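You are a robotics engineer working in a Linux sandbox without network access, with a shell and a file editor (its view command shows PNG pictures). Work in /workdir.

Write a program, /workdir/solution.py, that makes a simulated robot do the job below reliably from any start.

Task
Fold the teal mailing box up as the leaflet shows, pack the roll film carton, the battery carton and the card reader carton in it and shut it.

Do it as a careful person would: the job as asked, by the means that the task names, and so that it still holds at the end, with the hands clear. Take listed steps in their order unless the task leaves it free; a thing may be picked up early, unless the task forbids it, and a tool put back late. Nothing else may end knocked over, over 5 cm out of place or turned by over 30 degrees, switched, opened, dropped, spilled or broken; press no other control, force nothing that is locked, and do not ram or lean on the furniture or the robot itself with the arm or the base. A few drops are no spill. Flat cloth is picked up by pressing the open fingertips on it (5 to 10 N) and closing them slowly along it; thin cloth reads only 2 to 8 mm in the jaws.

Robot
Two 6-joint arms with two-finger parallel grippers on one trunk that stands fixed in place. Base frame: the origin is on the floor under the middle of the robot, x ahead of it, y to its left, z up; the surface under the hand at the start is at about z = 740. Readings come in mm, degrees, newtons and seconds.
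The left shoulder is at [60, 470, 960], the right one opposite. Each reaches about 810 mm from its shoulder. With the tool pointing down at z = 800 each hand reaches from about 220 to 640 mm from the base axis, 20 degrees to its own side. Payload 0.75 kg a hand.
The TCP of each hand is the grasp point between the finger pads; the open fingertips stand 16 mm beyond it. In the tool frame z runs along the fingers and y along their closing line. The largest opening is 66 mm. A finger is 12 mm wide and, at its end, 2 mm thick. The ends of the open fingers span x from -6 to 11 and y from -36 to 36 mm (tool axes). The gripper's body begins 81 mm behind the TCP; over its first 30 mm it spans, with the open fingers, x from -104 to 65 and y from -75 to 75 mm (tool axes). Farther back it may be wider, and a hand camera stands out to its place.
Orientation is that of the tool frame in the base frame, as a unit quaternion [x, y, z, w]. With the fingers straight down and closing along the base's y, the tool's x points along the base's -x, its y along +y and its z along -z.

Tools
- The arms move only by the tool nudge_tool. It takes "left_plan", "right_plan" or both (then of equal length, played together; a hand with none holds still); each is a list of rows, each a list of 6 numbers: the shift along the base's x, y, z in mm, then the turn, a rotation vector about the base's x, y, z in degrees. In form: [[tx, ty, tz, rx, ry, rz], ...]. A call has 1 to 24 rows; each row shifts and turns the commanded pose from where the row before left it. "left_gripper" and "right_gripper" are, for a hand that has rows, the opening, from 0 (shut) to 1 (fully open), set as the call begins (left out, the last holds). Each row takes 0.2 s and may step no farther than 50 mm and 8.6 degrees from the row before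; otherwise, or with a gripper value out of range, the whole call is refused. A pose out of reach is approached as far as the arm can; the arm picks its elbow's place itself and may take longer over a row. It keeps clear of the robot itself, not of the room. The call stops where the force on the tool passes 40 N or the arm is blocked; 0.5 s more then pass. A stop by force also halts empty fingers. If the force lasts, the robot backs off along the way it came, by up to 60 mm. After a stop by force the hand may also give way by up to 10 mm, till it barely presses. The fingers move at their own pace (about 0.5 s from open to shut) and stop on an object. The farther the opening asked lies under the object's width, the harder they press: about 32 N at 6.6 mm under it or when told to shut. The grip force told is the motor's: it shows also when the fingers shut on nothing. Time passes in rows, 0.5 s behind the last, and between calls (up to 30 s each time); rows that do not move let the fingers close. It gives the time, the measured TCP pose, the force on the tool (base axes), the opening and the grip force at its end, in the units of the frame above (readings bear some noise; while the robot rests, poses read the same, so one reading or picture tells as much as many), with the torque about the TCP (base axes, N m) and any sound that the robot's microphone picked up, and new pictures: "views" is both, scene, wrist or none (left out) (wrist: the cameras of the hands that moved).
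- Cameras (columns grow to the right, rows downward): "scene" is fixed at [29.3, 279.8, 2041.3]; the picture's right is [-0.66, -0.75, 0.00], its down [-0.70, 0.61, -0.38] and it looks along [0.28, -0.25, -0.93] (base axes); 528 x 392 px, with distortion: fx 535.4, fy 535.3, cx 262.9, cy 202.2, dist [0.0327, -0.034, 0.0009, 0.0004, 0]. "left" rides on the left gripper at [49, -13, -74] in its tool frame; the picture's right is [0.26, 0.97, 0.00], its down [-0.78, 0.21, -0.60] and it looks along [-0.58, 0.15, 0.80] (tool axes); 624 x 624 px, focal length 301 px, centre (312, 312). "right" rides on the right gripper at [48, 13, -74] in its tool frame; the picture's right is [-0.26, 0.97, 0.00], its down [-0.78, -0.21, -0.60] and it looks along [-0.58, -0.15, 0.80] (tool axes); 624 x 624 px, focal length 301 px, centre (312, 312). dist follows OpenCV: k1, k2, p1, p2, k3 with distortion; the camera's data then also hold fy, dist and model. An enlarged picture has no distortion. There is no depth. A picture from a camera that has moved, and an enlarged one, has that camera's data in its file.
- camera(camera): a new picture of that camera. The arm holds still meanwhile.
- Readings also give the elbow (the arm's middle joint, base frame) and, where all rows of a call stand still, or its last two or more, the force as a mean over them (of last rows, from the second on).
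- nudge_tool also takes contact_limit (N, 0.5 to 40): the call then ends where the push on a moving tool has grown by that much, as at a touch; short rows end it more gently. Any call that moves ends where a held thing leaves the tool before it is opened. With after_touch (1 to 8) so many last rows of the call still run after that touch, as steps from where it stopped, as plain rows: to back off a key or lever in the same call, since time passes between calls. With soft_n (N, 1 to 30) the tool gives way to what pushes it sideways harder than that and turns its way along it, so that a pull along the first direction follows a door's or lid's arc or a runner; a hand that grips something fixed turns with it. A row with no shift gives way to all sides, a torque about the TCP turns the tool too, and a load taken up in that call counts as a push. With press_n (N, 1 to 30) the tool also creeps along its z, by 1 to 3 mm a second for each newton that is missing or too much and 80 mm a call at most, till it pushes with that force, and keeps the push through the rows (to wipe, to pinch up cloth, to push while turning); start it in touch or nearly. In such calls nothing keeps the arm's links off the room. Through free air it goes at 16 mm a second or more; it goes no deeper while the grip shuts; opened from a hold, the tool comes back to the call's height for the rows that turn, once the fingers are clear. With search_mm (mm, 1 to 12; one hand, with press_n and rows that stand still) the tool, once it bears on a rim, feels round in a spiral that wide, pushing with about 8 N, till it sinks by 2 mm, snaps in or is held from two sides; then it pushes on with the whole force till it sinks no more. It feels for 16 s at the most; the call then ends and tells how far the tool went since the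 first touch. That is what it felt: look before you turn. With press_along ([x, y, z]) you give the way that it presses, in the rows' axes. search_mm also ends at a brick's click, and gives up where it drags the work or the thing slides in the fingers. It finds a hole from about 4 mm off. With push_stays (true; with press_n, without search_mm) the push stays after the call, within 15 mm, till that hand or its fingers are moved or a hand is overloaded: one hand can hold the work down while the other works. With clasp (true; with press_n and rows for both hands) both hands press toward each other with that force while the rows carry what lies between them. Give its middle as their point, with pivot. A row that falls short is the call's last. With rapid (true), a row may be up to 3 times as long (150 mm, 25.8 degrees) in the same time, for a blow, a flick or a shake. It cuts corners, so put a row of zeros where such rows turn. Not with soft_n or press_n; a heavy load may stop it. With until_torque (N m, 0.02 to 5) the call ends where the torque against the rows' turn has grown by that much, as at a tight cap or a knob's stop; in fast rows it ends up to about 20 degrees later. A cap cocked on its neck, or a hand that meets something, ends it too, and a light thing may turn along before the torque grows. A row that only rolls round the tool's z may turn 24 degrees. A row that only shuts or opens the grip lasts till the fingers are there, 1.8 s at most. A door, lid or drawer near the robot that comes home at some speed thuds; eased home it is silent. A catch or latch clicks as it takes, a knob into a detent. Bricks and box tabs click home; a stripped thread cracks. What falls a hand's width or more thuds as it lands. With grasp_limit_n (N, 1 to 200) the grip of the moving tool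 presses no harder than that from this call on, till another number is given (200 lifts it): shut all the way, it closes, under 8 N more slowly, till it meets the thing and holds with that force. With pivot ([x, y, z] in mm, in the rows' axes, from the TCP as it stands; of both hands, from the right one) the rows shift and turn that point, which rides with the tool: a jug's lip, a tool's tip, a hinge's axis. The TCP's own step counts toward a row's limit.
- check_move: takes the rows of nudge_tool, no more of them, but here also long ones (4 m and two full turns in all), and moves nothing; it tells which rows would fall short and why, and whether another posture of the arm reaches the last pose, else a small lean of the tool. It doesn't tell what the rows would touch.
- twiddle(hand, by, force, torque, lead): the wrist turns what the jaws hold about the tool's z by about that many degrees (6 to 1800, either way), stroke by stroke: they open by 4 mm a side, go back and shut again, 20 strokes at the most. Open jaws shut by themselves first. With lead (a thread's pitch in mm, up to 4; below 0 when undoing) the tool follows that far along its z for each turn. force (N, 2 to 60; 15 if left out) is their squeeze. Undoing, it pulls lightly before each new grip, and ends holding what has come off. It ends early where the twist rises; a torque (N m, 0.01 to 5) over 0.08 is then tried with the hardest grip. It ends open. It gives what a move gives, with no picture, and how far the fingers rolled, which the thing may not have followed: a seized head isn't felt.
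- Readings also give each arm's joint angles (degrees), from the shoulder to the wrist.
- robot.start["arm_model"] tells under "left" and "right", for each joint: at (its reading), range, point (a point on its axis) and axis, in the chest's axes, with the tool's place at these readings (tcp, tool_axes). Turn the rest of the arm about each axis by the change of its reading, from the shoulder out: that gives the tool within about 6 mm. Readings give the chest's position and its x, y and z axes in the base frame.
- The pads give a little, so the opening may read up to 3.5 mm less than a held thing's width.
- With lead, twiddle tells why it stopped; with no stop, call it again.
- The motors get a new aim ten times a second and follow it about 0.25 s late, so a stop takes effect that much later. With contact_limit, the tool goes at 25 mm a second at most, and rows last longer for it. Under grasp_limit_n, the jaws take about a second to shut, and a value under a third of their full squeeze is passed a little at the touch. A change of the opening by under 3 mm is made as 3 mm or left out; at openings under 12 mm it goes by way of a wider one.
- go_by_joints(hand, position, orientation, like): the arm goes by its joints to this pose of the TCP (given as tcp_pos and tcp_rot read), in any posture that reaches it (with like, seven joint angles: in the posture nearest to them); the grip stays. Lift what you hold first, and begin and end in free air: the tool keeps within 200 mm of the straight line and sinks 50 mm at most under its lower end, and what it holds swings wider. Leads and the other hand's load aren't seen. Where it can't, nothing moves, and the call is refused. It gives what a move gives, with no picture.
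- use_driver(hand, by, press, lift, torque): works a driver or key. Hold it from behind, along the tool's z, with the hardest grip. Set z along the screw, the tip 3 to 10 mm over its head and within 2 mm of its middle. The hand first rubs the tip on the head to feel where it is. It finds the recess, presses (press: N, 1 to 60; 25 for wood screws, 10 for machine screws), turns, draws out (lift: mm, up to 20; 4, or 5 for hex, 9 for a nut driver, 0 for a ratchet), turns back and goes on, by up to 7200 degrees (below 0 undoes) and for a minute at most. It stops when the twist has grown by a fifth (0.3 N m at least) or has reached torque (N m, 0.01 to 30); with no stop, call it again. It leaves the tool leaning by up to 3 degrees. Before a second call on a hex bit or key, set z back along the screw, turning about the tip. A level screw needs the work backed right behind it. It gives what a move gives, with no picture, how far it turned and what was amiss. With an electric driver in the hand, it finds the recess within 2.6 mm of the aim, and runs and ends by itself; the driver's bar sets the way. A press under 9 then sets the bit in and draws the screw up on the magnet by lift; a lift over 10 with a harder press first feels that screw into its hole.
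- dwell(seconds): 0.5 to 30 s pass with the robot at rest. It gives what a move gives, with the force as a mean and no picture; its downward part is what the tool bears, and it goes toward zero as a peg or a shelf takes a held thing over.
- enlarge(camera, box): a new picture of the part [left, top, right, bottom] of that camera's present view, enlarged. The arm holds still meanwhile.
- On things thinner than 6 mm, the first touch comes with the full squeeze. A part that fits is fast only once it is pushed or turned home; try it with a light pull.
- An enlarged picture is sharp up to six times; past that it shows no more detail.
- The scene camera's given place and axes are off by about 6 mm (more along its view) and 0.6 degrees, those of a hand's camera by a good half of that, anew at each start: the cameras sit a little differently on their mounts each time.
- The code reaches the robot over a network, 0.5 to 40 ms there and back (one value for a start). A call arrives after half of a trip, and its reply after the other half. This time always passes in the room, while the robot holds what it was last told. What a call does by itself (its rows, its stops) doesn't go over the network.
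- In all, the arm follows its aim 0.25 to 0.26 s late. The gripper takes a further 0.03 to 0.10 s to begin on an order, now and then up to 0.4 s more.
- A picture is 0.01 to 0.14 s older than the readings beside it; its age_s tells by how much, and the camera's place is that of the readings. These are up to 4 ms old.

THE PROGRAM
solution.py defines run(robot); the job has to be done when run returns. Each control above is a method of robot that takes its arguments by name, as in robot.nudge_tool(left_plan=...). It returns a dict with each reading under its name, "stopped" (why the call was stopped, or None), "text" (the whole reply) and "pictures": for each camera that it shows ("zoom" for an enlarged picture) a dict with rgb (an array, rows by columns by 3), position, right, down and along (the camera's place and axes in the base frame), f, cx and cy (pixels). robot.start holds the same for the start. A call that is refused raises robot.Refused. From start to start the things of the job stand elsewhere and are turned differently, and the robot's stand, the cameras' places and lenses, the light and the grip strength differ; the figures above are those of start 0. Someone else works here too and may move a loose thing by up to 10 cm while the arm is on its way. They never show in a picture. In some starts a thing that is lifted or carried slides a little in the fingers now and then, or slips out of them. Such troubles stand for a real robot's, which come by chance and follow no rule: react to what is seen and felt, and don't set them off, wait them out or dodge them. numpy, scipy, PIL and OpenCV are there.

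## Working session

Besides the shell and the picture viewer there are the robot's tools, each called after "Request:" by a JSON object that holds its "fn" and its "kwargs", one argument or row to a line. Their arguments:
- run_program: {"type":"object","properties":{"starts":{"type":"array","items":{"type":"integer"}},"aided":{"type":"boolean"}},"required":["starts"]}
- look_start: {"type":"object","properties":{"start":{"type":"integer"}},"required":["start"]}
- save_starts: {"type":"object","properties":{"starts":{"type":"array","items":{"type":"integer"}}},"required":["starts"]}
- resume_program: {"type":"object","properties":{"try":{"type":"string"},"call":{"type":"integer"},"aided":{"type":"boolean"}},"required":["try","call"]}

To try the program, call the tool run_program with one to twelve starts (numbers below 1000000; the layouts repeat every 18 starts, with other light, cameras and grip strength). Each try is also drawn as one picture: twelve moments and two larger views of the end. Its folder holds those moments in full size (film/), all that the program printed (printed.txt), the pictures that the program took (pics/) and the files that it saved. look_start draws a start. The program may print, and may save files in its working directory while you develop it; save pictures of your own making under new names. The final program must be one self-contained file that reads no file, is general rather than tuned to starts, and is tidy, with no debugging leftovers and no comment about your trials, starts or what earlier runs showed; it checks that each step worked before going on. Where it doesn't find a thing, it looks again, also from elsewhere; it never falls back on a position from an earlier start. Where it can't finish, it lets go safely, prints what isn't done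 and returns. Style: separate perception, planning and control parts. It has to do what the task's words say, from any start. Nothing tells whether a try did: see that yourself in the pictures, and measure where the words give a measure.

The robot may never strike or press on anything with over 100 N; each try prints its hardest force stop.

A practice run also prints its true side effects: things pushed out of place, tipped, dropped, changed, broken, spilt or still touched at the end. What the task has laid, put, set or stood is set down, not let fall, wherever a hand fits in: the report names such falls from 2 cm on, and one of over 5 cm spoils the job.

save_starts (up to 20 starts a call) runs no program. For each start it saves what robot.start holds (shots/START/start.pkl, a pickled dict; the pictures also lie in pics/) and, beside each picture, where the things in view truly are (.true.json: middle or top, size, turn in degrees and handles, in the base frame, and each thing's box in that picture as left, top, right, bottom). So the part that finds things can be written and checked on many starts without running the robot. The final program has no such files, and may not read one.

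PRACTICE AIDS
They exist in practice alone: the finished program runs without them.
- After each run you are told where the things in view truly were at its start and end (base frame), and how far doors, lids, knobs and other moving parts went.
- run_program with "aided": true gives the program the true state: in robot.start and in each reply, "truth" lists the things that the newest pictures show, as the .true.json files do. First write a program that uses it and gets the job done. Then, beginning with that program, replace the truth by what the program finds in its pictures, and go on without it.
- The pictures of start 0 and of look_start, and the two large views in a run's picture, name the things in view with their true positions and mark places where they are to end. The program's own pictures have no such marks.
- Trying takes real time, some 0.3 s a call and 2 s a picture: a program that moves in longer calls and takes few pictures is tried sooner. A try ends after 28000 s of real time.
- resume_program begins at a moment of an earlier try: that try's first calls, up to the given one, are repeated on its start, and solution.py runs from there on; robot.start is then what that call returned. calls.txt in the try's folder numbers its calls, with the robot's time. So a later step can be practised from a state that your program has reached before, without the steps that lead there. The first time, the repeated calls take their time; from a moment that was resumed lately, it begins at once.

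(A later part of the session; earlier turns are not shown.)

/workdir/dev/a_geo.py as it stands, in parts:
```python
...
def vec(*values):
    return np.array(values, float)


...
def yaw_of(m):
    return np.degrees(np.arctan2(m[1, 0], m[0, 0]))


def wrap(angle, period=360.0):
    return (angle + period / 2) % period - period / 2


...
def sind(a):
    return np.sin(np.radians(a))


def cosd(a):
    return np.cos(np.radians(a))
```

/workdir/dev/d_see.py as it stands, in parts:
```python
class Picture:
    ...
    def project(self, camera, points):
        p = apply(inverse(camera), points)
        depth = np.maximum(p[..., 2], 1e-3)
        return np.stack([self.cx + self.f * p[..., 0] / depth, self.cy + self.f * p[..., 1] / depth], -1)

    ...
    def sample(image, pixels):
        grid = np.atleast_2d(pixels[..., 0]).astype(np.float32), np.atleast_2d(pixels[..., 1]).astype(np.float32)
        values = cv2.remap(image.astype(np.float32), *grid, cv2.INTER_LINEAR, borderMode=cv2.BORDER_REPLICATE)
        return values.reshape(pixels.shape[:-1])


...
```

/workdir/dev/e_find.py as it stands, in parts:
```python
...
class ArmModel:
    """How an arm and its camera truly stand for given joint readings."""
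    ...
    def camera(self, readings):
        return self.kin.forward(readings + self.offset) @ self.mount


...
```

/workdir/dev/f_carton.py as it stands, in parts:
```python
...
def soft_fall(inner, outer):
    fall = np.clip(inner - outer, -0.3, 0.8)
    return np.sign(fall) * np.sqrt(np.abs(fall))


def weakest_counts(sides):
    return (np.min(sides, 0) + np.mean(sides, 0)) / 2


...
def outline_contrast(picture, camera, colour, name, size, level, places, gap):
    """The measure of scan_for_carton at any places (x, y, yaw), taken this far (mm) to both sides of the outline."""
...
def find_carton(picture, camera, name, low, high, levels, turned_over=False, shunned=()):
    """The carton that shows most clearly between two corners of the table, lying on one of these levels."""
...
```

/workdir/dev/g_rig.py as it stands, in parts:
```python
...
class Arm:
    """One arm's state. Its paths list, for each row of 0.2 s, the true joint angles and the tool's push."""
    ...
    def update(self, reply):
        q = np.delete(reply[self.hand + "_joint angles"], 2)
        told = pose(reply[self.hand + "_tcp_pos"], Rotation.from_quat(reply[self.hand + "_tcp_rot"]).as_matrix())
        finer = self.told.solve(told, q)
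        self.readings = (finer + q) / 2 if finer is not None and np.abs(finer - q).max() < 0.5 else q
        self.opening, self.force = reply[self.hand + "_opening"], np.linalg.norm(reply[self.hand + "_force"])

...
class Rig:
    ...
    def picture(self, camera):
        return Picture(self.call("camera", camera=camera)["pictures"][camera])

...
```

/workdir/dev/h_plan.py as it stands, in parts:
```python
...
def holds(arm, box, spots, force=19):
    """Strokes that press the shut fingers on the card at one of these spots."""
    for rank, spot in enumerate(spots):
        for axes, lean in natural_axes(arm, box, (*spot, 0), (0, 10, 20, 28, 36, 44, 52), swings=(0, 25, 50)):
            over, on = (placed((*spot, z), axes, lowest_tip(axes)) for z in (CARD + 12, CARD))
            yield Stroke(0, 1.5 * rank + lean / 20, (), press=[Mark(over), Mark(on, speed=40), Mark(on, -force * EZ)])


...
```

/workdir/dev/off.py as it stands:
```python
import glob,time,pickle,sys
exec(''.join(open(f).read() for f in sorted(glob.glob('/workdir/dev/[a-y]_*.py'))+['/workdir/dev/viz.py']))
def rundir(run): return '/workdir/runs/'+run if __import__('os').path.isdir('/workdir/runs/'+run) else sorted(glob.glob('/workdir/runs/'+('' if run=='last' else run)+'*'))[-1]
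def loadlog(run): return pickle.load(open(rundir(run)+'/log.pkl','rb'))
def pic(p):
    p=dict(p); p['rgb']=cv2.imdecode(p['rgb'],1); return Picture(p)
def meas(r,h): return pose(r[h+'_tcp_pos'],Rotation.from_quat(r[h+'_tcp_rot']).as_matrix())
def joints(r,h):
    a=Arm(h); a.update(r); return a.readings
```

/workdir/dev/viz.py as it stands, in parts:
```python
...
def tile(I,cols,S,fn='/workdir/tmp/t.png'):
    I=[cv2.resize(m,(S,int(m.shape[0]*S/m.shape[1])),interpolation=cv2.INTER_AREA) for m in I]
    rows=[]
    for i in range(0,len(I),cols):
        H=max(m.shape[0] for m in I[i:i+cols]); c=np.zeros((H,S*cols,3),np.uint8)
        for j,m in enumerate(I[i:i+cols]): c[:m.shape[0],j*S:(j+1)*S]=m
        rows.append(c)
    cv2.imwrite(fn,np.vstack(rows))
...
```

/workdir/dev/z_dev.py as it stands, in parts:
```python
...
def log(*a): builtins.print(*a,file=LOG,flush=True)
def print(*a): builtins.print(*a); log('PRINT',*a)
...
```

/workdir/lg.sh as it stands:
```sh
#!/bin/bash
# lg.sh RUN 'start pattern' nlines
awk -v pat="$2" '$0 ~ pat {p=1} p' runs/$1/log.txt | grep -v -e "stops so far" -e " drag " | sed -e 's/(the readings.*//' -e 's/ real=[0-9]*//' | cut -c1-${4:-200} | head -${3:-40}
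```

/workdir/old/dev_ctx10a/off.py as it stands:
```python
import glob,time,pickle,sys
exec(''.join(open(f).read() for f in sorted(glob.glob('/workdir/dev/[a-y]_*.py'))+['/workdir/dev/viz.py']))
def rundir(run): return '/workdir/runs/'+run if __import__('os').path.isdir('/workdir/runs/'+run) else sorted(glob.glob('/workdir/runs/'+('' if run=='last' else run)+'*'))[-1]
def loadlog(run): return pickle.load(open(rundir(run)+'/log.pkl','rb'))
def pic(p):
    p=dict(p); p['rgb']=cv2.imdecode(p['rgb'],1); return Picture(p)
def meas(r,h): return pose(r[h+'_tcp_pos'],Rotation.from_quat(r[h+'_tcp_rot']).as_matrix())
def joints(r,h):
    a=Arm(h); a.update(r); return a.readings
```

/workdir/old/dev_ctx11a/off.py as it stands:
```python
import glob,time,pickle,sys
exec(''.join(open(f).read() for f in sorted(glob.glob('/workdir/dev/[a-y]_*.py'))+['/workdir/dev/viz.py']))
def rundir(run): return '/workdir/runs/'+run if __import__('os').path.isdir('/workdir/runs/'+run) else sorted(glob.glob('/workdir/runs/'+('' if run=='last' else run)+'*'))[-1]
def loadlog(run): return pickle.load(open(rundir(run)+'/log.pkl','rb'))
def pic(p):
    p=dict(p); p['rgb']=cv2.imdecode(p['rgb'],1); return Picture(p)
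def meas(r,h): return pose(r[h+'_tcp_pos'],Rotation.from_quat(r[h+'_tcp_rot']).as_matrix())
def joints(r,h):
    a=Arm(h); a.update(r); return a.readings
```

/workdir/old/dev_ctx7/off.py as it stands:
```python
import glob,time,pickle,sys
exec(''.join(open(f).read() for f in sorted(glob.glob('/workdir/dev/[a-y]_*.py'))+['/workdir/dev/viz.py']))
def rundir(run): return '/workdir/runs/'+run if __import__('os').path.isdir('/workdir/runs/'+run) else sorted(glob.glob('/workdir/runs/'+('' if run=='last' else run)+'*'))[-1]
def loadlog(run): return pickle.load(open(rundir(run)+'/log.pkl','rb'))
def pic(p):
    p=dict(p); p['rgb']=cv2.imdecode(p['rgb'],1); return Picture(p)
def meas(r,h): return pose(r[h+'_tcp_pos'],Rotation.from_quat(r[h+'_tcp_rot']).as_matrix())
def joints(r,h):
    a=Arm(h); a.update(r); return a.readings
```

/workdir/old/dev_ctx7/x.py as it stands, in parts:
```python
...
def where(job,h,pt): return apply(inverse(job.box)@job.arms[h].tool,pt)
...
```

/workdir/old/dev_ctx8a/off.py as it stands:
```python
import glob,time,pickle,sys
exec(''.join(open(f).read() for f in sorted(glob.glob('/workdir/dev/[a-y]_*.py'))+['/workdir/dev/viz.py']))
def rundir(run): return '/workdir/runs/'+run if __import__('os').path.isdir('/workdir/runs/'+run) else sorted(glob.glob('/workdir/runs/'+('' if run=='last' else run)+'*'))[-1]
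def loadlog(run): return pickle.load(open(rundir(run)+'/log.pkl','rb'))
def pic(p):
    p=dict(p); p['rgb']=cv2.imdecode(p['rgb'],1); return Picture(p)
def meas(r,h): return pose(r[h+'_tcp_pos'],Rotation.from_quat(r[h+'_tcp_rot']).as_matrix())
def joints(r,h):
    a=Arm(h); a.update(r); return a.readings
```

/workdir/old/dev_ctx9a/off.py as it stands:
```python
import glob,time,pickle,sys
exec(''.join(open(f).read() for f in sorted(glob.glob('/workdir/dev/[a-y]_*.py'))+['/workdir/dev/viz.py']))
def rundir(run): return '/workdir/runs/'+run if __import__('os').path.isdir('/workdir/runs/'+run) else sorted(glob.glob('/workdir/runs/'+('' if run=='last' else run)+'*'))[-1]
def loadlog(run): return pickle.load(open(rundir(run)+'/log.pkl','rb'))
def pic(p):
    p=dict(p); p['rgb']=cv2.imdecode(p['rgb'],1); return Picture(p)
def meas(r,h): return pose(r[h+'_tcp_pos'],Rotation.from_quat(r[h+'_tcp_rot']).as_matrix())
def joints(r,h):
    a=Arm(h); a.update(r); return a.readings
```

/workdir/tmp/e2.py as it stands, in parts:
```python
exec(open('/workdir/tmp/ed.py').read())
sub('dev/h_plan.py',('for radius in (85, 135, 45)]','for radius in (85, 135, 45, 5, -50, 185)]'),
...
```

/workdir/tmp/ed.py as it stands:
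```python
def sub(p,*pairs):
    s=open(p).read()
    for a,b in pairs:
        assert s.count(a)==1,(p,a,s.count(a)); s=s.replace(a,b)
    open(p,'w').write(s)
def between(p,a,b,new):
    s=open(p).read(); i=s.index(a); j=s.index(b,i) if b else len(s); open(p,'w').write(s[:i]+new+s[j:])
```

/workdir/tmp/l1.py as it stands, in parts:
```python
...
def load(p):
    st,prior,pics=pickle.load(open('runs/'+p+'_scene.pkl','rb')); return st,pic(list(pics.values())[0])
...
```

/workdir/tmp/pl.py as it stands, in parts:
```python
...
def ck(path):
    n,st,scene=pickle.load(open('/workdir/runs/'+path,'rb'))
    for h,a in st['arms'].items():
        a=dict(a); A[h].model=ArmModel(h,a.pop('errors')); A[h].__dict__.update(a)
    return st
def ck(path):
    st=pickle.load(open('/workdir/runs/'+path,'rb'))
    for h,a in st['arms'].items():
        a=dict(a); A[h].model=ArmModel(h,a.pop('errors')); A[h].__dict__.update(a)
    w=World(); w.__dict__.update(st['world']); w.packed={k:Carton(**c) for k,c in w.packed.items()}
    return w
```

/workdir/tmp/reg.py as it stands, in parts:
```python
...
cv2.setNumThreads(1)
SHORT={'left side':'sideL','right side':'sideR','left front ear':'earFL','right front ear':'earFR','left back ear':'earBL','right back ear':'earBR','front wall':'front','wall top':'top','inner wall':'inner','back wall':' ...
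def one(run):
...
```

```bash
cd /workdir && for s in 2 8 11 14; do echo "### $s"; awk '/packing the roll/{p=1} p' runs/054_start$s/log.txt | grep -E ' put |in hand|carton|PRINT' | grep -v '^==' | sed -e 's/ T [0-9].*//' -e 's/| T.*//' | cut -c1-110 | awk '/ put /{n++; if(n%4==1) next} {print}' | head -20; done; python3 - <<'E'
exec(open('/workdir/tmp/pl.py').read())
for s in (2,8,11,14):
    w=ck(sorted(glob.glob(f'/workdir/runs/054_start{s}/ck/*.pkl'))[-1][14:])
    print(s,[(k,c.place[:2,3].round(1),round(yaw_of(c.place))) for k,c in w.packed.items()])
E
```

```text
### 2
  #423 carton roll film [ 414.5 -204.3  746.3] 83.5 28.0 c0.50 
  #425 carton roll film [ 413.1 -203.2  746.3] 83.9 28.0 c0.58 
  in hand [-1.1  0.   0. ] 1
  #434 put R[-2 35 14] e[-0 -4 -0] F[-5 -10 6] o28.8
  #435 put R[-2 37 12] e[0 -2 -2] F[1 2 3] o36.8
  #436 put R[-1 40 95] e[2 1 3] F[0 0 -5] o36.8
  #437 carton roll film [342.8  70.7 741.3] -5.4 28.0 c0.54 
  #440 carton battery [ 498.  -222.2  746.3] 74.7 42.0 c0.69 
  #442 carton battery [ 495.1 -223.4  746.3] 75.0 42.0 c0.51 
  in hand [-0.6  0.   0. ] 1
  #451 put R[-30 -23 14] e[1 -3 -0] F[-1 -2 6] o42.0
  #452 put R[-30 -24 12] e[1 -4 -3] F[0 -0 3] o51.0
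  #453 put R[-30 -21 96] e[1 -1 3] F[1 -0 -6] o51.0
  #454 carton battery [309.2  23.6 741.3] 80.0 42.0 c0.38 
PRINT While packing the battery carton: the carton doesn't lie where it was to go
  #468 carton battery [302.3  23.  746.3] 89.9 42.0 c0.65 
  #470 carton battery [302.4  23.3 741.3] 89.2 42.0 c0.67 
  in hand [-0.3  0.   0. ] 1
  #479 put R[-33 -16 17] e[-2 -4 -0] F[-2 -5 6] o42.6
  #480 put R[-32 -15 14] e[-1 -3 -2] F[0 1 2] o50.6
### 8
  #483 carton roll film [ 504.2 -154.3  747. ] 81.0 28.0 c0.58 
  #485 carton roll film [ 502.5 -155.   747. ] 81.6 28.0 c0.50 
  in hand [-1.8  0.   0. ] 3
  #494 put R[-6 37 9] e[-0 -2 0] F[-7 -18 7] o27.2
  #495 put R[-6 36 9] e[-0 -3 1] F[-1 1 0] o37.2
  #496 put R[-4 38 85] e[1 -1 -1] F[-1 1 -6] o37.2
  #497 carton roll film [330.9  77.8 742. ] -1.5 28.0 c0.51 
  #500 carton battery [ 421.6 -132.6  747. ] 72.7 42.0 c0.73 
  #502 carton battery [ 420.4 -132.4  747. ] 72.5 42.0 c0.64 
PRINT While packing the battery carton: the carton isn't in the fingers
  #511 carton battery [ 486.9 -128.3  747. ] 78.3 42.0 c0.73 
  #513 carton battery [ 485.1 -129.   747. ] 78.3 42.0 c0.65 
  in hand [-1.1  0.   0. ] 0
  #522 put R[-32 -25 9] e[-1 -3 -0] F[-3 -7 7] o42.0
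  #523 put R[-33 -24 9] e[-1 -2 0] F[1 1 0] o51.2
  #524 put R[-31 -21 86] e[0 -0 -1] F[1 1 -6] o51.2
  #525 carton battery [299.5  25.3 742. ] 89.3 42.0 c0.42 
  #528 carton card reader [ 337.1 -118.6  747. ] 80.6 38.0 c0.85 
PRINT While packing the card reader carton: no hand can take the carton to the box
  #532 carton card reader [ 337.  -118.7  747. ] 80.6 38.0 c0.85 
### 11
  #445 carton roll film [ 575.4 -128.6  747.6] 112.2 28.0 c0.52 
  #447 carton roll film [ 572.5 -128.6  747.6] 112.3 28.0 c0.45 
PRINT While packing the roll film carton: a finger has landed on something
  #463 carton roll film [ 545.4 -131.3  747.6] 112.0 28.0 c0.52 
  #465 carton roll film [ 543.  -133.2  742.6] 112.1 28.0 c0.52 
  in hand [-3.2  0.   0. ] 3
  #474 put R[2 39 14] e[1 -0 2] F[-10 -19 10] o28.5
  #475 put R[0 37 7] e[-0 -2 -5] F[-4 -6 6] o37.5
  #476 put R[-2 39 87] e[1 0 -3] F[-1 -2 -6] o37.5
  #477 carton roll film [333.6  80.7 742.6] -0.5 28.0 c0.49 
  #480 carton battery [ 488.9 -154.2  747.6] 104.7 42.0 c0.73 
  #482 carton battery [ 487.  -153.8  747.6] 104.9 42.0 c0.70 
  #490 put R[-31 -11 89] e[-0 1 -1] F[1 -0 3] o43.2
  in hand [-0.9  0.   0. ] 0
  #492 put R[-33 -12 11] e[-2 -1 -1] F[1 2 8] o43.2
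  #493 put R[-32 -13 9] e[-2 -1 -3] F[2 4 6] o51.0
  #495 carton battery [299.   27.2 742.6] 87.4 42.0 c0.66 
  #498 carton card reader [ 412.9 -183.9  747.6] 111.3 38.0 c0.80 
  #500 carton card reader [ 411.3 -183.5  747.6] 111.3 38.0 c0.73 
  #507 put R[36 -27 94] e[0 -1 -2] F[-13 -19 -2] o37.2
### 14
  #515 carton roll film [ 542.5 -149.9  747.3] 103.1 28.0 c0.53 
  #517 carton roll film [ 540.2 -148.   747.3] 103.3 28.0 c0.55 
PRINT While packing the roll film carton: a finger has landed on something
  #523 carton roll film [ 504.  -151.1  747.3] 98.4 28.0 c0.52 
  #525 carton roll film [ 501.3 -149.2  747.3] 98.9 28.0 c0.50 
PRINT While packing the roll film carton: a finger has landed on something
  #531 carton roll film [ 504.  -151.1  747.3] 98.5 28.0 c0.52 
  #533 carton roll film [ 501.2 -149.1  747.3] 98.9 28.0 c0.49 
  in hand [0.2 0.  0. ] 0
  #542 put R[-1 36 15] e[1 -3 0] F[-8 -16 8] o27.6
  #543 put R[-2 34 6] e[0 -5 -8] F[-8 -17 3] o37.5
  #544 put R[-1 40 93] e[1 1 1] F[-1 -4 -6] o37.5
  #545 carton roll film [335.5  78.2 742.3] -0.6 28.0 c0.50 
  #548 carton battery [ 453.8 -160.7  747.3] 92.4 42.0 c0.69 
  #550 carton battery [ 452.4 -159.7  747.3] 92.2 42.0 c0.62 
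  in hand [-2.1  0.   0. ] 1
  #559 put R[-29 -21 12] e[2 -2 -1] F[-3 -5 8] o42.0
  #560 put R[-30 -22 9] e[1 -3 -4] F[-0 -1 3] o51.0
  #561 put R[-30 -16 92] e[1 1 1] F[-3 -2 -6] o51.0
  #562 carton battery [305.   25.4 742.3] 89.7 42.0 c0.57 
2 [('roll film', array([ 1.2, 34.7]), 0), ('battery', array([-31.5, -19.2]), 90)]
8 [('roll film', array([-0.1, 35.6]), -1), ('battery', array([-31.1, -17.2]), 90)]
11 [('roll film', array([ 2.8, 38. ]), 0), ('battery', array([-31.3, -16.2]), 88), ('card reader', array([ 32. , -17.6]), 90)]
14 [('roll film', array([ 1.1, 35.8]), 0), ('battery', array([-29.4, -17.3]), 90)]
```

```bash
cd /workdir && cat > tmp/c5.py <<'E'
exec(open('dev/off.py').read())
for run in sorted(glob.glob('runs/05[234]_*')):
    run=run[5:]; C=loadlog(run); last={}
    for i,c in enumerate(C):
        for t in c[2].get('truth',[]):
            if 'carton' in t['name'] or t['name']=='teal mailing box':
                p=vec(*t['centre']); q=last.get(t['name'])
                if q is not None and np.linalg.norm(p-q[0])>15 and 'carton' in t['name'] and p[2]<770 and q[0][2]<770 and p[1]<-60:
                    print(run,'#',q[1]+1,'->',i+1,t['name'],q[0],p,[ (C[j][0][:5], (vec(*C[j][2]['right_tcp_pos'])-q[0]).round() if 'right_tcp_pos' in C[j][2] else '') for j in range(max(q[1],i-2),i+1)])
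                last[t['name']]=p,i
E
python3 tmp/c5.py; ./lg.sh 054_start14 '== #514' 22 130;  cat dev/f_carton.py
```

```text
054_start11 # 447 -> 448 roll film carton [ 577. -126.  762.] [ 546. -129.  762.] [('camer', ''), ('nudge', array([-3.,  2., 56.]))]
054_start14 # 518 -> 519 roll film carton [ 536. -146.  762.] [ 510. -146.  766.] [('nudge', array([ 4., -0., 48.])), ('nudge', array([12.,  0., 31.]))]
054_start8 # 502 -> 503 battery carton [ 425. -132.  759.] [ 452. -131.  759.] [('camer', ''), ('nudge', array([ 1., -1., 57.]))]
054_start8 # 503 -> 504 battery carton [ 452. -131.  759.] [ 488. -130.  759.] [('nudge', array([-26.,  -2.,  57.])), ('nudge', array([-26.,  -1.,  22.]))]
== #514 t=1148 packing the roll film carton 1
  #515 carton roll film [ 542.5 -149.9  747.3] 103.1 28.0 c0.53 | T ([542.0, -146.0, 762.0], 103.0, 0)
  #517 carton roll film [ 540.2 -148.   747.3] 103.3 28.0 c0.55 | T ([542.0, -146.0, 762.0], 103.0, 0)
  #518 pick R[208 -186 56] e[2 -1 -1] F[5 3 4] o51.9 T 333 45 -1 front=90 inner=101 flap=49 sideR=89 top=78
  #519 pick R[217 -184 40] e[11 1 21] F[11 6 16] o51.0 T 333 45 -1 front=90 inner=101 flap=49 sideR=89 top=78
PRINT While packing the roll film carton: a finger has landed on something
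  #522 fit 0.79 as 0.02 box [334.2  42.4] -0.3 front=87 top=104 inner=77 back=21 lid=3 flap=51 sideL=88 wingL=95 earFL=90 earBL=92
== #522 t=1160 packing the roll film carton 2
  #523 carton roll film [ 504.  -151.1  747.3] 98.4 28.0 c0.52 | T ([503.0, -147.0, 762.0], 99.0, 0)
  #525 carton roll film [ 501.3 -149.2  747.3] 98.9 28.0 c0.50 | T ([503.0, -147.0, 762.0], 99.0, 0)
  #526 pick R[170 -194 59] e[1 0 2] F[2 0 3] o51.9 T 333 45 -1 front=90 inner=101 flap=49 sideR=89 top=78
  #527 pick R[175 -193 29] e[6 2 10] F[5 0 12] o51.9 T 333 45 -1 front=90 inner=101 flap=49 sideR=89 top=78
PRINT While packing the roll film carton: a finger has landed on something
  #530 fit 0.78 as 0.02 box [334.1  42.4] -0.4 front=87 top=104 inner=76 back=21 lid=3 flap=50 sideL=88 wingL=95 earFL=90 earBL=92
== #530 t=1173 packing the roll film carton 3
  #531 carton roll film [ 504.  -151.1  747.3] 98.5 28.0 c0.52 | T ([503.0, -147.0, 762.0], 99.0, 0)
  #533 carton roll film [ 501.2 -149.1  747.3] 98.9 28.0 c0.49 | T ([503.0, -147.0, 762.0], 99.0, 0)
  #534 pick R[171 -194 59] e[2 1 2] F[3 1 3] o51.9 T 333 45 -1 front=90 inner=101 flap=49 sideR=89 top=78
  #535 pick R[173 -192 23] e[4 2 4] F[2 0 6] o51.9 T 333 45 -1 front=90 inner=101 flap=49 sideR=89 top=78
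  #536 pick R[176 -191 12] e[7 3 10] F[-8 -6 9] o51.6 T 333 45 -1 front=90 inner=101 flap=49 sideR=89 top=78
  #537 pick R[173 -192 19] e[4 2 3] F[12 6 -5] o51.9 T 333 45 -1 front=90 inner=101 flap=49 sideR=89 top=78
  #538 pick R[172 -192 20] e[4 2 5] F[10 5 0] o27.6 T 333 45 -1 front=90 inner=101 flap=49 sideR=89 top=78
CARTONS = {"roll film": (75.0, 28.0, 28.0), "battery": (60.0, 42.0, 22.0), "card reader": (68.0, 38.0, 20.0)}
BOARD = 8.0


class Carton:
    """A carton as seen: the pose of the middle of its bottom, its size as it lies, and how clearly it showed."""

    def __init__(self, name, place, size, clearness):
        self.name, self.place, self.size, self.clearness = name, place, vec(*size), clearness

    def seen_from(self, frame):
        return Carton(self.name, frame @ self.place, self.size, self.clearness)

    def corners(self):
        return apply(self.place, [self.size * corner for corner in product((-0.5, 0.5), (-0.5, 0.5), (0, 1))])


def carton_colour(picture, name, pixels_per_mm):
    """How much each pixel has of the carton's colour (purple, orange or white), its print left out."""
    r, g, b = cv2.split(np.log(picture.rgb.astype(np.float32) + 15))
    if name == "roll film":
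        colour = np.clip(b - g, -0.1, 0.5)
    elif name == "battery":
        colour = np.clip(np.minimum(r - b, 3 * (r - g)), 0.1, 1.1) * 0.8
    else:
        colour = 1.5 * (np.minimum(g, b) - 0.5 * np.abs(r - b))
    return cv2.morphologyEx(cv2.GaussianBlur(colour, (0, 0), 0.6), cv2.MORPH_CLOSE, disc(round(2 * pixels_per_mm + 0.4)))


def soft_fall(inner, outer):
    fall = np.clip(inner - outer, -0.3, 0.8)
    return np.sign(fall) * np.sqrt(np.abs(fall))


def weakest_counts(sides):
    return (np.min(sides, 0) + np.mean(sides, 0)) / 2


def scan_for_carton(picture, camera, colour, name, size, level, low, high, shunned, cell=3.0):
    """For each yaw, the place (x, y, yaw) between two corners of the table at which the colour falls off best
    across all four sides of the carton's outline. The white carton's sides lie in shade, so its outline is that
    of its top; the others' runs along the bottom of the sides in view."""
    half = np.linalg.norm(high - low) / 2 + size[0]
    grid = np.stack(np.meshgrid(*[np.arange(-half, half, cell)] * 2, [0.0], indexing="ij"), -1)[:, :, 0]
    found = []
    for yaw in range(0, 180, 9):
        frame = flat_pose(*(low + high) / 2, yaw, level)
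        points, eye = apply(frame, grid), apply(inverse(frame), camera[:3, 3])
        bottom, top = (picture.sample(colour, picture.project(camera, points + z * EZ)) for z in (0, size[2]))
        sides = []
        for k, sign in product((0, 1), (-1, 1)):
            in_view = (sign * (eye[k] - grid[..., k]) > size[k] / 2) & (name != "card reader")
            shifts = [-sign * round((size[k] / 2 + gap) / cell) for gap in (-4.5, 4.5)]
            fall = soft_fall(*(np.where(in_view, np.roll(bottom, n, k), np.roll(top, n, k)) for n in shifts))
            sides.append(cv2.blur(fall, (round(0.8 * size[1 - k] / cell) | 1, 1)[::1 - 2 * k]))
        wanted = ((points[..., :2] > low) & (points[..., :2] < high)).all(-1) & picture.holds(picture.project(camera, points))
        for point in shunned:
            wanted &= np.linalg.norm(points[..., :2] - point, axis=-1) > 25
        scores = np.where(wanted, weakest_counts(sides), -1)
        found.append((scores.max(), np.r_[points.reshape(-1, 3)[scores.argmax(), :2], yaw]))
    return [place for _, place in sorted(found, key=lambda entry: -entry[0])]


def outline_contrast(picture, camera, colour, name, size, level, places, gap):
    """The measure of scan_for_carton at any places (x, y, yaw), taken this far (mm) to both sides of the outline."""
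    c, s = cosd(places[:, 2]), sind(places[:, 2])
    axes = np.stack([np.c_[c, s], np.c_[-s, c]])
    sides = []
    for k, sign in product((0, 1), (-1, 1)):
        outward, along = sign * axes[k], axes[1 - k]
        middle = places[:, :2] + outward * size[k] / 2
        in_view = (((camera[:2, 3] - middle) * outward).sum(1) > 0) & (name != "card reader")
        flat = (middle[:, None, None] + along[:, None, None] * (np.linspace(-0.42, 0.42, 9) * size[1 - k])[:, None, None]
                + outward[:, None, None] * vec(-gap, gap)[:, None])
        height = np.broadcast_to((level + size[2] * ~in_view)[:, None, None, None], flat.shape[:-1] + (1,))
        pixels = picture.project(camera, np.concatenate([flat, height], -1))
        values = picture.sample(colour, pixels.reshape(len(places), -1, 2)).reshape(len(places), -1, 2)
        sides.append((soft_fall(values[..., 0], values[..., 1]) * picture.holds(pixels).all(-1)).mean(1))
    return weakest_counts(sides)


def fit_carton(picture, camera, colour, name, size, level, place):
    """The carton that fits best near a place (x, y, yaw)."""
    pixel = np.linalg.norm(np.r_[place[:2], level] - camera[:3, 3]) / picture.f
    for gap, step, turn_by in ((3.0, 2.0, 3.0), (1.5, 1.0, 1.5), (0.7, 0.4, 0.6)):
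        places = place + np.array(list(product(range(-2, 3), repeat=3))) * (step, step, turn_by)
        scores = outline_contrast(picture, camera, colour, name, size, level, places, max(gap, 1.2 * pixel))
        place = np.average(places, 0, np.exp((scores - scores.max()) / 0.008))
    return Carton(name, flat_pose(*place, level), size, scores.max())


def find_carton(picture, camera, name, low, high, levels, turned_over=False, shunned=()):
    """The carton that shows most clearly between two corners of the table, lying on one of these levels."""
    length, width, height = CARTONS[name]
    colour = carton_colour(picture, name, picture.f / np.linalg.norm(np.r_[(low + high) / 2, levels[0]] - camera[:3, 3]))
    sizes = {(length, width, height), (length, height, width) if turned_over else (length, width, height)}
    best = max((fit_carton(picture, camera, colour, name, size, levels[0], place) for size in sizes
                for place in scan_for_carton(picture, camera, colour, name, size, levels[0], low, high, shunned)[:4]),
               key=lambda carton: carton.clearness)
    found, top = [best], best.place[:3, 3] + best.size[2] * EZ
    for level in levels[1:]:
        moved = top + (top - camera[:3, 3]) * (level - levels[0]) / (top[2] - camera[2, 3])
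        found.append(fit_carton(picture, camera, colour, name, best.size, level, np.r_[moved[:2], yaw_of(best.place)]))
    return max(found, key=lambda carton: carton.clearness)
```

```bash
cd /workdir && cat > tmp/c6.py <<'E'
exec(open('dev/off.py').read())
I=[]
for run,n in (('054_start2',437),('054_start2',454),('054_start8',525),('054_start14',562),('054_start11',495),('054_start11',512)):
    C=loadlog(run)
    while 'right' not in (C[n-1][2].get('pictures') or {}): n+=1
    I.append(pic(C[n-1][2]['pictures']['right']).rgb[:,:,::-1])
tile(I,3,480)
E
python3 tmp/c6.py
```

```text
(no output)
```

View /workdir/tmp/t.png

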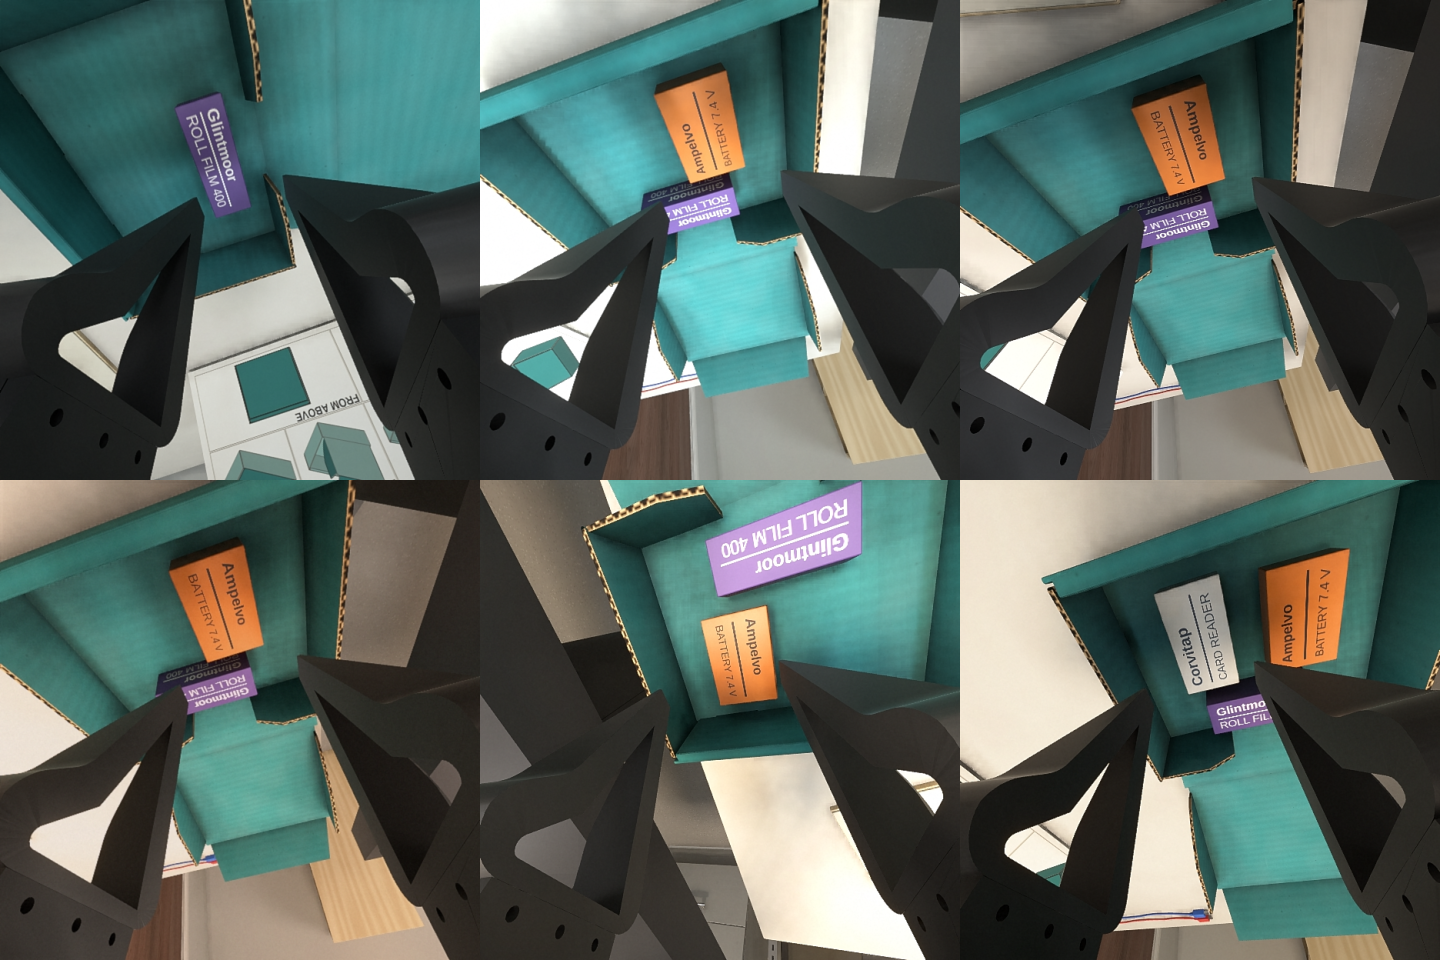

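```bash
cd /workdir && cat > tmp/regc.py <<'E'
exec(open('/workdir/dev/off.py').read())
import os
out=[]
for run in sorted(sum((glob.glob('/workdir/runs/'+g) for g in sys.argv[1:]),[])):
    C=pickle.load(open(run+'/log.pkl','rb')); L=open(run+'/log.txt').read(); cks=sorted(glob.glob(run+'/ck/*.pkl'))
    if not cks: continue
    base=int(os.path.basename(cks[0])[:3]); base=0 if base<30 else base; st=pickle.load(open(cks[-1],'rb')); row=[]
    for m in re.finditer(r'#(\d+) carton ([a-z ]+) \[\s*([-\d.]+)\s+([-\d.]+)\s+([-\d.]+)\s*\] ([-\d.]+) [\d.]+ c([\d.]+) \| T \(\[([-\d.]+), ([-\d.]+), ([-\d.]+)\], ([-\d.]+)',L):
        n=int(m[1]); name=m[2]; old=vec(*map(float,m.group(3,4,5,6,7))); T=vec(*map(float,m.group(8,9,10,11))); c=C[n-base-1]; k,p=list(c[2]['pictures'].items())[0]
        if k=='zoom': cam=st['cam']; lo,hi=vec(210,-480),vec(690,80)
        else:
            a=Arm(k); j=n-base-1
            while k+'_tcp_pos' not in C[j][2]: j-=1
            a.update(C[j][2]); cam=ArmModel(k,c[3][k][3]).camera(a.readings); lo,hi=old[:2]-45,old[:2]+45
        s=find_carton(pic(p),cam,name,lo,hi,[old[2]])
        row.append(f"  {n} {k[0]} {name[:4]} old {old[:2]-T[:2]} {wrap(old[3]-T[3],180):.0f} c{old[4]:.2f} new {s.place[:2,3]-T[:2]} {wrap(yaw_of(s.place)-T[3],180):.0f} c{s.clearness:.2f}")
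    if row: print(os.path.basename(run)); print('\n'.join(dict.fromkeys(r for r in row)))
E
cat > tmp/e3.py <<'E'
exec(open('/workdir/tmp/ed.py').read())
between('dev/f_carton.py','def outline_contrast','def fit_carton','''def outline_contrast(picture, camera, colour, name, size, level, places, gap):
    """The measure of scan_for_carton at any places (x, y, yaw), taken this far (mm) to both sides of the outline.
    A side in view counts with its upper edge if it lies in shade."""
    c, s = cosd(places[:, 2]), sind(places[:, 2])
    axes = np.stack([np.c_[c, s], np.c_[-s, c]])

    def fall_at(flat, height):
        pixels = picture.project(camera, np.concatenate([flat, np.full(flat.shape[:-1] + (1,), height)], -1))
        values = picture.sample(colour, pixels.reshape(len(places), -1, 2)).reshape(len(places), -1, 2)
        return (soft_fall(values[..., 0], values[..., 1]) * picture.holds(pixels).all(-1)).mean(1)

    sides = []
    for k, sign in product((0, 1), (-1, 1)):
        outward, along = sign * axes[k], axes[1 - k]
        middle = places[:, :2] + outward * size[k] / 2
        in_view = (((camera[:2, 3] - middle) * outward).sum(1) > 0) & (name != "card reader")
        flat = (middle[:, None, None] + along[:, None, None] * (np.linspace(-0.42, 0.42, 9) * size[1 - k])[:, None, None]
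                + outward[:, None, None] * vec(-gap, gap)[:, None])
        sides.append(np.maximum(fall_at(flat, level + size[2]), np.where(in_view, fall_at(flat, level), -1)))
    return weakest_counts(sides)


''')
sub('dev/f_carton.py',("            fall = soft_fall(*(np.where(in_view, np.roll(bottom, n, k), np.roll(top, n, k)) for n in shifts))\n            sides.append(cv2.blur(fall, (round(0.8 * size[1 - k] / cell) | 1, 1)[::1 - 2 * k]))\n",
"""            upper, lower = (cv2.blur(soft_fall(*(np.roll(image, n, k) for n in shifts)),
                                     (round(0.8 * size[1 - k] / cell) | 1, 1)[::1 - 2 * k]) for image in (top, bottom))
            sides.append(np.where(in_view, np.maximum(upper, lower), upper))
"""))
E
python3 tmp/e3.py; python3 tmp/regc.py '054_*' '053_*' '052_*' 2>&1 | awk '!(/ z card/ && c++>3)' | cut -c1-100
```

```text
052_start5
  413 z roll old [7.3 3. ] -1 c0.54 new [7.3 3. ] -1 c0.54
  415 r roll old [6.7 6.6] 0 c0.52 new [6.8 6.6] -0 c0.52
  423 r roll old [-328.   -79.3] 1 c0.55 new [-466.6 -217.9] 1 c0.00
  427 r roll old [4.2 3.9] 0 c0.49 new [4.1 3.9] 1 c0.49
  430 z batt old [7.1 2.4] 0 c0.71 new [7.2 2.4] 0 c0.71
  432 r batt old [7.2 4.7] 0 c0.68 new [7.2 4.6] 0 c0.68
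  440 r batt old [-295.7  -25.4] -89 c0.73 new [-419.3 -149. ] -89 c0.00
  444 r batt old [4.  4.1] 1 c0.61 new [4.  4.1] 1 c0.61
  447 z card old [5.5 3.3] 0 c0.79 new [5.5 3.2] 0 c0.79
  449 r card old [6.  4.1] 0 c0.74 new [6. 4.] 0 c0.74
  458 r card old [-351.1  -25.6] -89 c0.65 new [-313.9  -34. ] -82 c0.21
  462 r card old [4.2 4.2] 1 c0.89 new [4.3 4.2] 1 c0.89
053_start7
  426 z roll old [-5.2 -7.1] -1 c0.49 new [-5.1 -6.6] -1 c0.49
  428 r roll old [-5.4 -5.2] -1 c0.52 new [-5.4 -5.2] -1 c0.52
  440 r roll old [-0.8 -5.2] -1 c0.50 new [-0.8 -5.2] -1 c0.50
  443 z batt old [-5.8 -8.3] -1 c0.67 new [-5.8 -8.3] -1 c0.67
  445 r batt old [-5.9 -6. ] -1 c0.65 new [-5.9 -6. ] -1 c0.65
  457 r batt old [-2.6 -4.4] -0 c0.57 new [-2.6 -4.5] -0 c0.57
  460 z card old [-5.7 -8.6] -1 c0.61 new [-5.7 -8.6] -1 c0.61
  462 r card old [-4.6 -5.6] -1 c0.72 new [-4.6 -5.6] -1 c0.72
  475 r card old [-1.8 -5.2] -1 c0.89 new [-1.8 -5.2] -1 c0.89
054_start11
  445 z roll old [-1.6 -2.6] 0 c0.52 new [-1.6 -2.6] 0 c0.52
  447 r roll old [-4.5 -2.6] 0 c0.45 new [-4.9 -1.9] 0 c0.56
  463 z roll old [-1.6 -2.3] 0 c0.52 new [-1.6 -2.3] -0 c0.52
  465 r roll old [-4.  -4.2] 0 c0.52 new [-4.  -4.1] 0 c0.52
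  477 r roll old [-3.4 -2.3] 0 c0.49 new [-3.6 -2.3] 0 c0.49
  480 z batt old [-3.1 -3.2] -0 c0.73 new [-3.1 -3.2] -0 c0.73
  482 r batt old [-5.  -2.8] -0 c0.70 new [-5.1 -3.1] -0 c0.73
  495 r batt old [-4.  -1.8] -1 c0.66 new [-3.7 -1.9] -0 c0.67
  498 z card old [-3.1 -2.9] 0 c0.80 new [-3.1 -2.8] 0 c0.80
  500 r card old [-4.7 -2.5] 0 c0.73 new [-4.7 -2.4] 0 c0.75
  513 r card old [-3.4 -1.2] -0 c0.89 new [-3.4 -1.2] -0 c0.89
054_start14
  515 z roll old [ 0.5 -3.9] 0 c0.53 new [ 0.5 -3.9] 0 c0.53
  517 r roll old [-1.8 -2. ] 0 c0.55 new [-1.8 -2. ] 0 c0.55
  523 z roll old [ 1.  -4.1] -1 c0.52 new [ 1.  -4.1] 1 c0.52
  525 r roll old [-1.7 -2.2] -0 c0.50 new [-1.7 -2.3] 0 c0.50
  531 z roll old [ 1.  -4.1] -0 c0.52 new [ 1.  -4.1] 1 c0.52
  533 r roll old [-1.8 -2.1] -0 c0.49 new [-1.8 -2.3] 0 c0.50
  545 r roll old [-1.5 -2.8] 0 c0.50 new [-1.5 -2.8] 0 c0.50
  548 z batt old [-0.2 -3.7] 0 c0.69 new [-0.2 -3.7] 0 c0.69
  550 r batt old [-1.6 -2.7] 0 c0.62 new [-1.6 -2.7] 0 c0.62
  562 r batt old [-2.  -1.6] 1 c0.57 new [-2.  -1.7] 1 c0.57
  565 z card old [-0.6 -4. ] 0 c0.80 new [-0.6 -4. ] 0 c0.80
054_start2
  423 z roll old [ 5.5 -4.3] -0 c0.50 new [ 5.5 -4.3] -1 c0.51
  425 r roll old [ 4.1 -3.2] -0 c0.58 new [ 4.  -2.6] -0 c0.63
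  437 r roll old [ 5.8 -2.3] -0 c0.54 new [ 5.8 -2.3] -0 c0.54
  440 z batt old [ 6.  -4.2] -0 c0.69 new [ 6.  -4.2] -0 c0.69
  442 r batt old [ 3.1 -5.4] 0 c0.51 new [ 3.1 -5.7] -0 c0.53
  454 r batt old [5.2 1.6] -5 c0.38 new [ 4.9 -0.4] 1 c0.41
  468 z batt old [ 4.3 -2. ] 1 c0.65 new [ 2.2 -2. ] 1 c0.65
  470 r batt old [ 4.4 -1.7] 0 c0.67 new [ 4.6 -1.8] 0 c0.69
  482 r batt old [ 4.9 -2.1] -0 c0.65 new [ 5.1 -2.1] -1 c0.65
054_start8
  483 z roll old [-3.8 -1.3] 0 c0.58 new [-3.8 -1.3] 0 c0.58
  485 r roll old [-5.5 -2. ] 1 c0.50 new [-5.5 -2. ] 1 c0.49
  497 r roll old [-5.1 -0.2] 0 c0.51 new [-5.2 -0.2] 0 c0.51
  500 z batt old [-3.4 -0.6] 1 c0.73 new [-3.4 -0.6] 1 c0.73
  502 r batt old [-4.6 -0.4] 0 c0.64 new [-4.4 -0.5] 1 c0.65
  511 z batt old [-4.1 -0.3] 0 c0.73 new [-4.1 -0.3] 0 c0.73
  513 r batt old [-5.9 -1. ] 0 c0.65 new [-6. -1.] 0 c0.64
  525 r batt old [-5.5  0.3] 0 c0.42 new [-5.5 -0.7] 0 c0.62
```

```bash
cd /workdir && python3 - <<'E'
exec(open('dev/off.py').read())
C=loadlog('054_start11')
for t in C[-1][2]['truth']: print(t)
for run in ('054_start11','054_start2','054_start14','053_start7'):
    C=loadlog(run); last=None; row=[]
    for i,c in enumerate(C):
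        T={t['name'].replace('teal mailing box','').strip():t for t in c[2].get('truth',[])}
        if 'wall top' in T:
            v=round(T['wall top']['now'])
            if v>70 and v!=last: row.append(f"{i+1}:{v}@{c[2].get('t',0):.0f}")
            last=v
    print(run,' '.join(row))
E
ls runs/054_start11; cat runs/054_start11/*.txt | tail -3 | cut -c1-300
```

```text
{'name': 'teal mailing box', 'centre': [333.0, 39.0, 741.0], 'size': [173.0, 143.0, 3.0], 'yaw': -1.0, 'tilt': 0, 'foot_top_z': [740.0, 743.0]}
{'name': 'roll film carton', 'centre': [336.0, 78.0, 757.0], 'size': [75.0, 28.0, 28.0], 'yaw': 179.0, 'tilt': 0, 'foot_top_z': [743.0, 771.0]}
{'name': 'teal mailing box inside', 'top': [333.0, 41.0, 743.0], 'size': [146.0, 106.0], 'yaw': -1.0}
{'name': 'battery carton', 'centre': [302.0, 23.0, 754.0], 'size': [60.0, 42.0, 22.0], 'yaw': -93.0, 'tilt': 0, 'foot_top_z': [743.0, 765.0]}
{'name': 'card reader carton', 'centre': [365.0, 21.0, 753.0], 'size': [68.0, 38.0, 20.0], 'yaw': -91.0, 'tilt': 0, 'foot_top_z': [743.0, 763.0]}
{'name': 'yellow plug', 'centre': [539.0, -351.0, 747.0], 'size': [14.0, 14.0, 68.0], 'yaw': -90.0, 'tilt': 90, 'foot_top_z': [739.0, 755.0]}
{'name': 'green plug', 'centre': [547.0, -314.0, 746.0], 'size': [12.0, 12.0, 52.0], 'yaw': -90.0, 'tilt': 90, 'foot_top_z': [739.0, 753.0]}
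{'name': 'blue plug', 'centre': [550.0, 660.0, 746.0], 'size': [21.0, 12.0, 47.0], 'yaw': -90.0, 'tilt': 90, 'foot_top_z': [740.0, 752.0]}
{'name': 'white plug', 'centre': [550.0, -280.0, 745.0], 'size': [17.0, 11.0, 47.0], 'yaw': -90.0, 'tilt': 90, 'foot_top_z': [740.0, 751.0]}
{'name': 'red plug', 'centre': [550.0, 700.0, 746.0], 'size': [21.0, 12.0, 47.0], 'yaw': -90.0, 'tilt': 90, 'foot_top_z': [740.0, 752.0]}
{'name': 'teal mailing box back wall', 'centre': [334.0, 111.0, 768.0], 'moves': 'turns', 'axis': [1.0, -0.01, 0.0], 'pivot': [334.0, 110.0, 741.0], 'now': 89.3, 'shut_open': [90.0, 0.0]}
{'name': 'teal mailing box left back ear', 'centre': [277.0, 108.0, 768.0], 'handles': [[300.0, 108.0, 758.0]], 'moves': 'turns', 'axis': [0.01, 0.0, -1.0], 'pivot': [248.0, 108.0, 769.0], 'now': 89.6, 'shut_open': [90.0, 0.0]}
054_start11 271:72@640 272:83@641 273:86@642 274:89@644 277:88@648 289:86@672 318:84@741 337:83@782 379:82@880 398:80@919 459:79@1077
054_start2 252:81@586 253:84@588 254:88@589 255:89@590 257:88@593 268:86@617 297:85@685 314:84@721 316:83@724 335:82@764 354:81@808 356:80@812 375:79@851 464:78@1050
054_start14 309:80@676 310:82@677 311:84@678 312:85@680 313:87@681 314:86@683 336:87@729 338:85@733 368:83@803 397:82@873 420:81@918 450:80@984 487:79@1080 489:78@1083
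053_start7 264:80@617 265:83@618 266:87@620 267:89@621 268:90@622 269:88@624 281:86@648 320:85@736 359:84@819 377:83@856 399:82@918 488:83@1102 501:82@1130
calls.txt
ck
film
film.png
fits
log.pkl
log.txt
pics
printed.txt
solution.py
end real s 1547 t 1218.0 {'lifting the right side wall': 1, 'folding the right side wall': 1, 'lifting the left side wall': 1, 'folding the left side wall': 1, 'folding the left front ear': 1, 'folding the left back ear': 1, 'standing the left side wall': 1, 'folding the right front ear': 1, 'foldin
While packing the roll film carton: a finger has landed on something
The box is folded, packed and shut.
```

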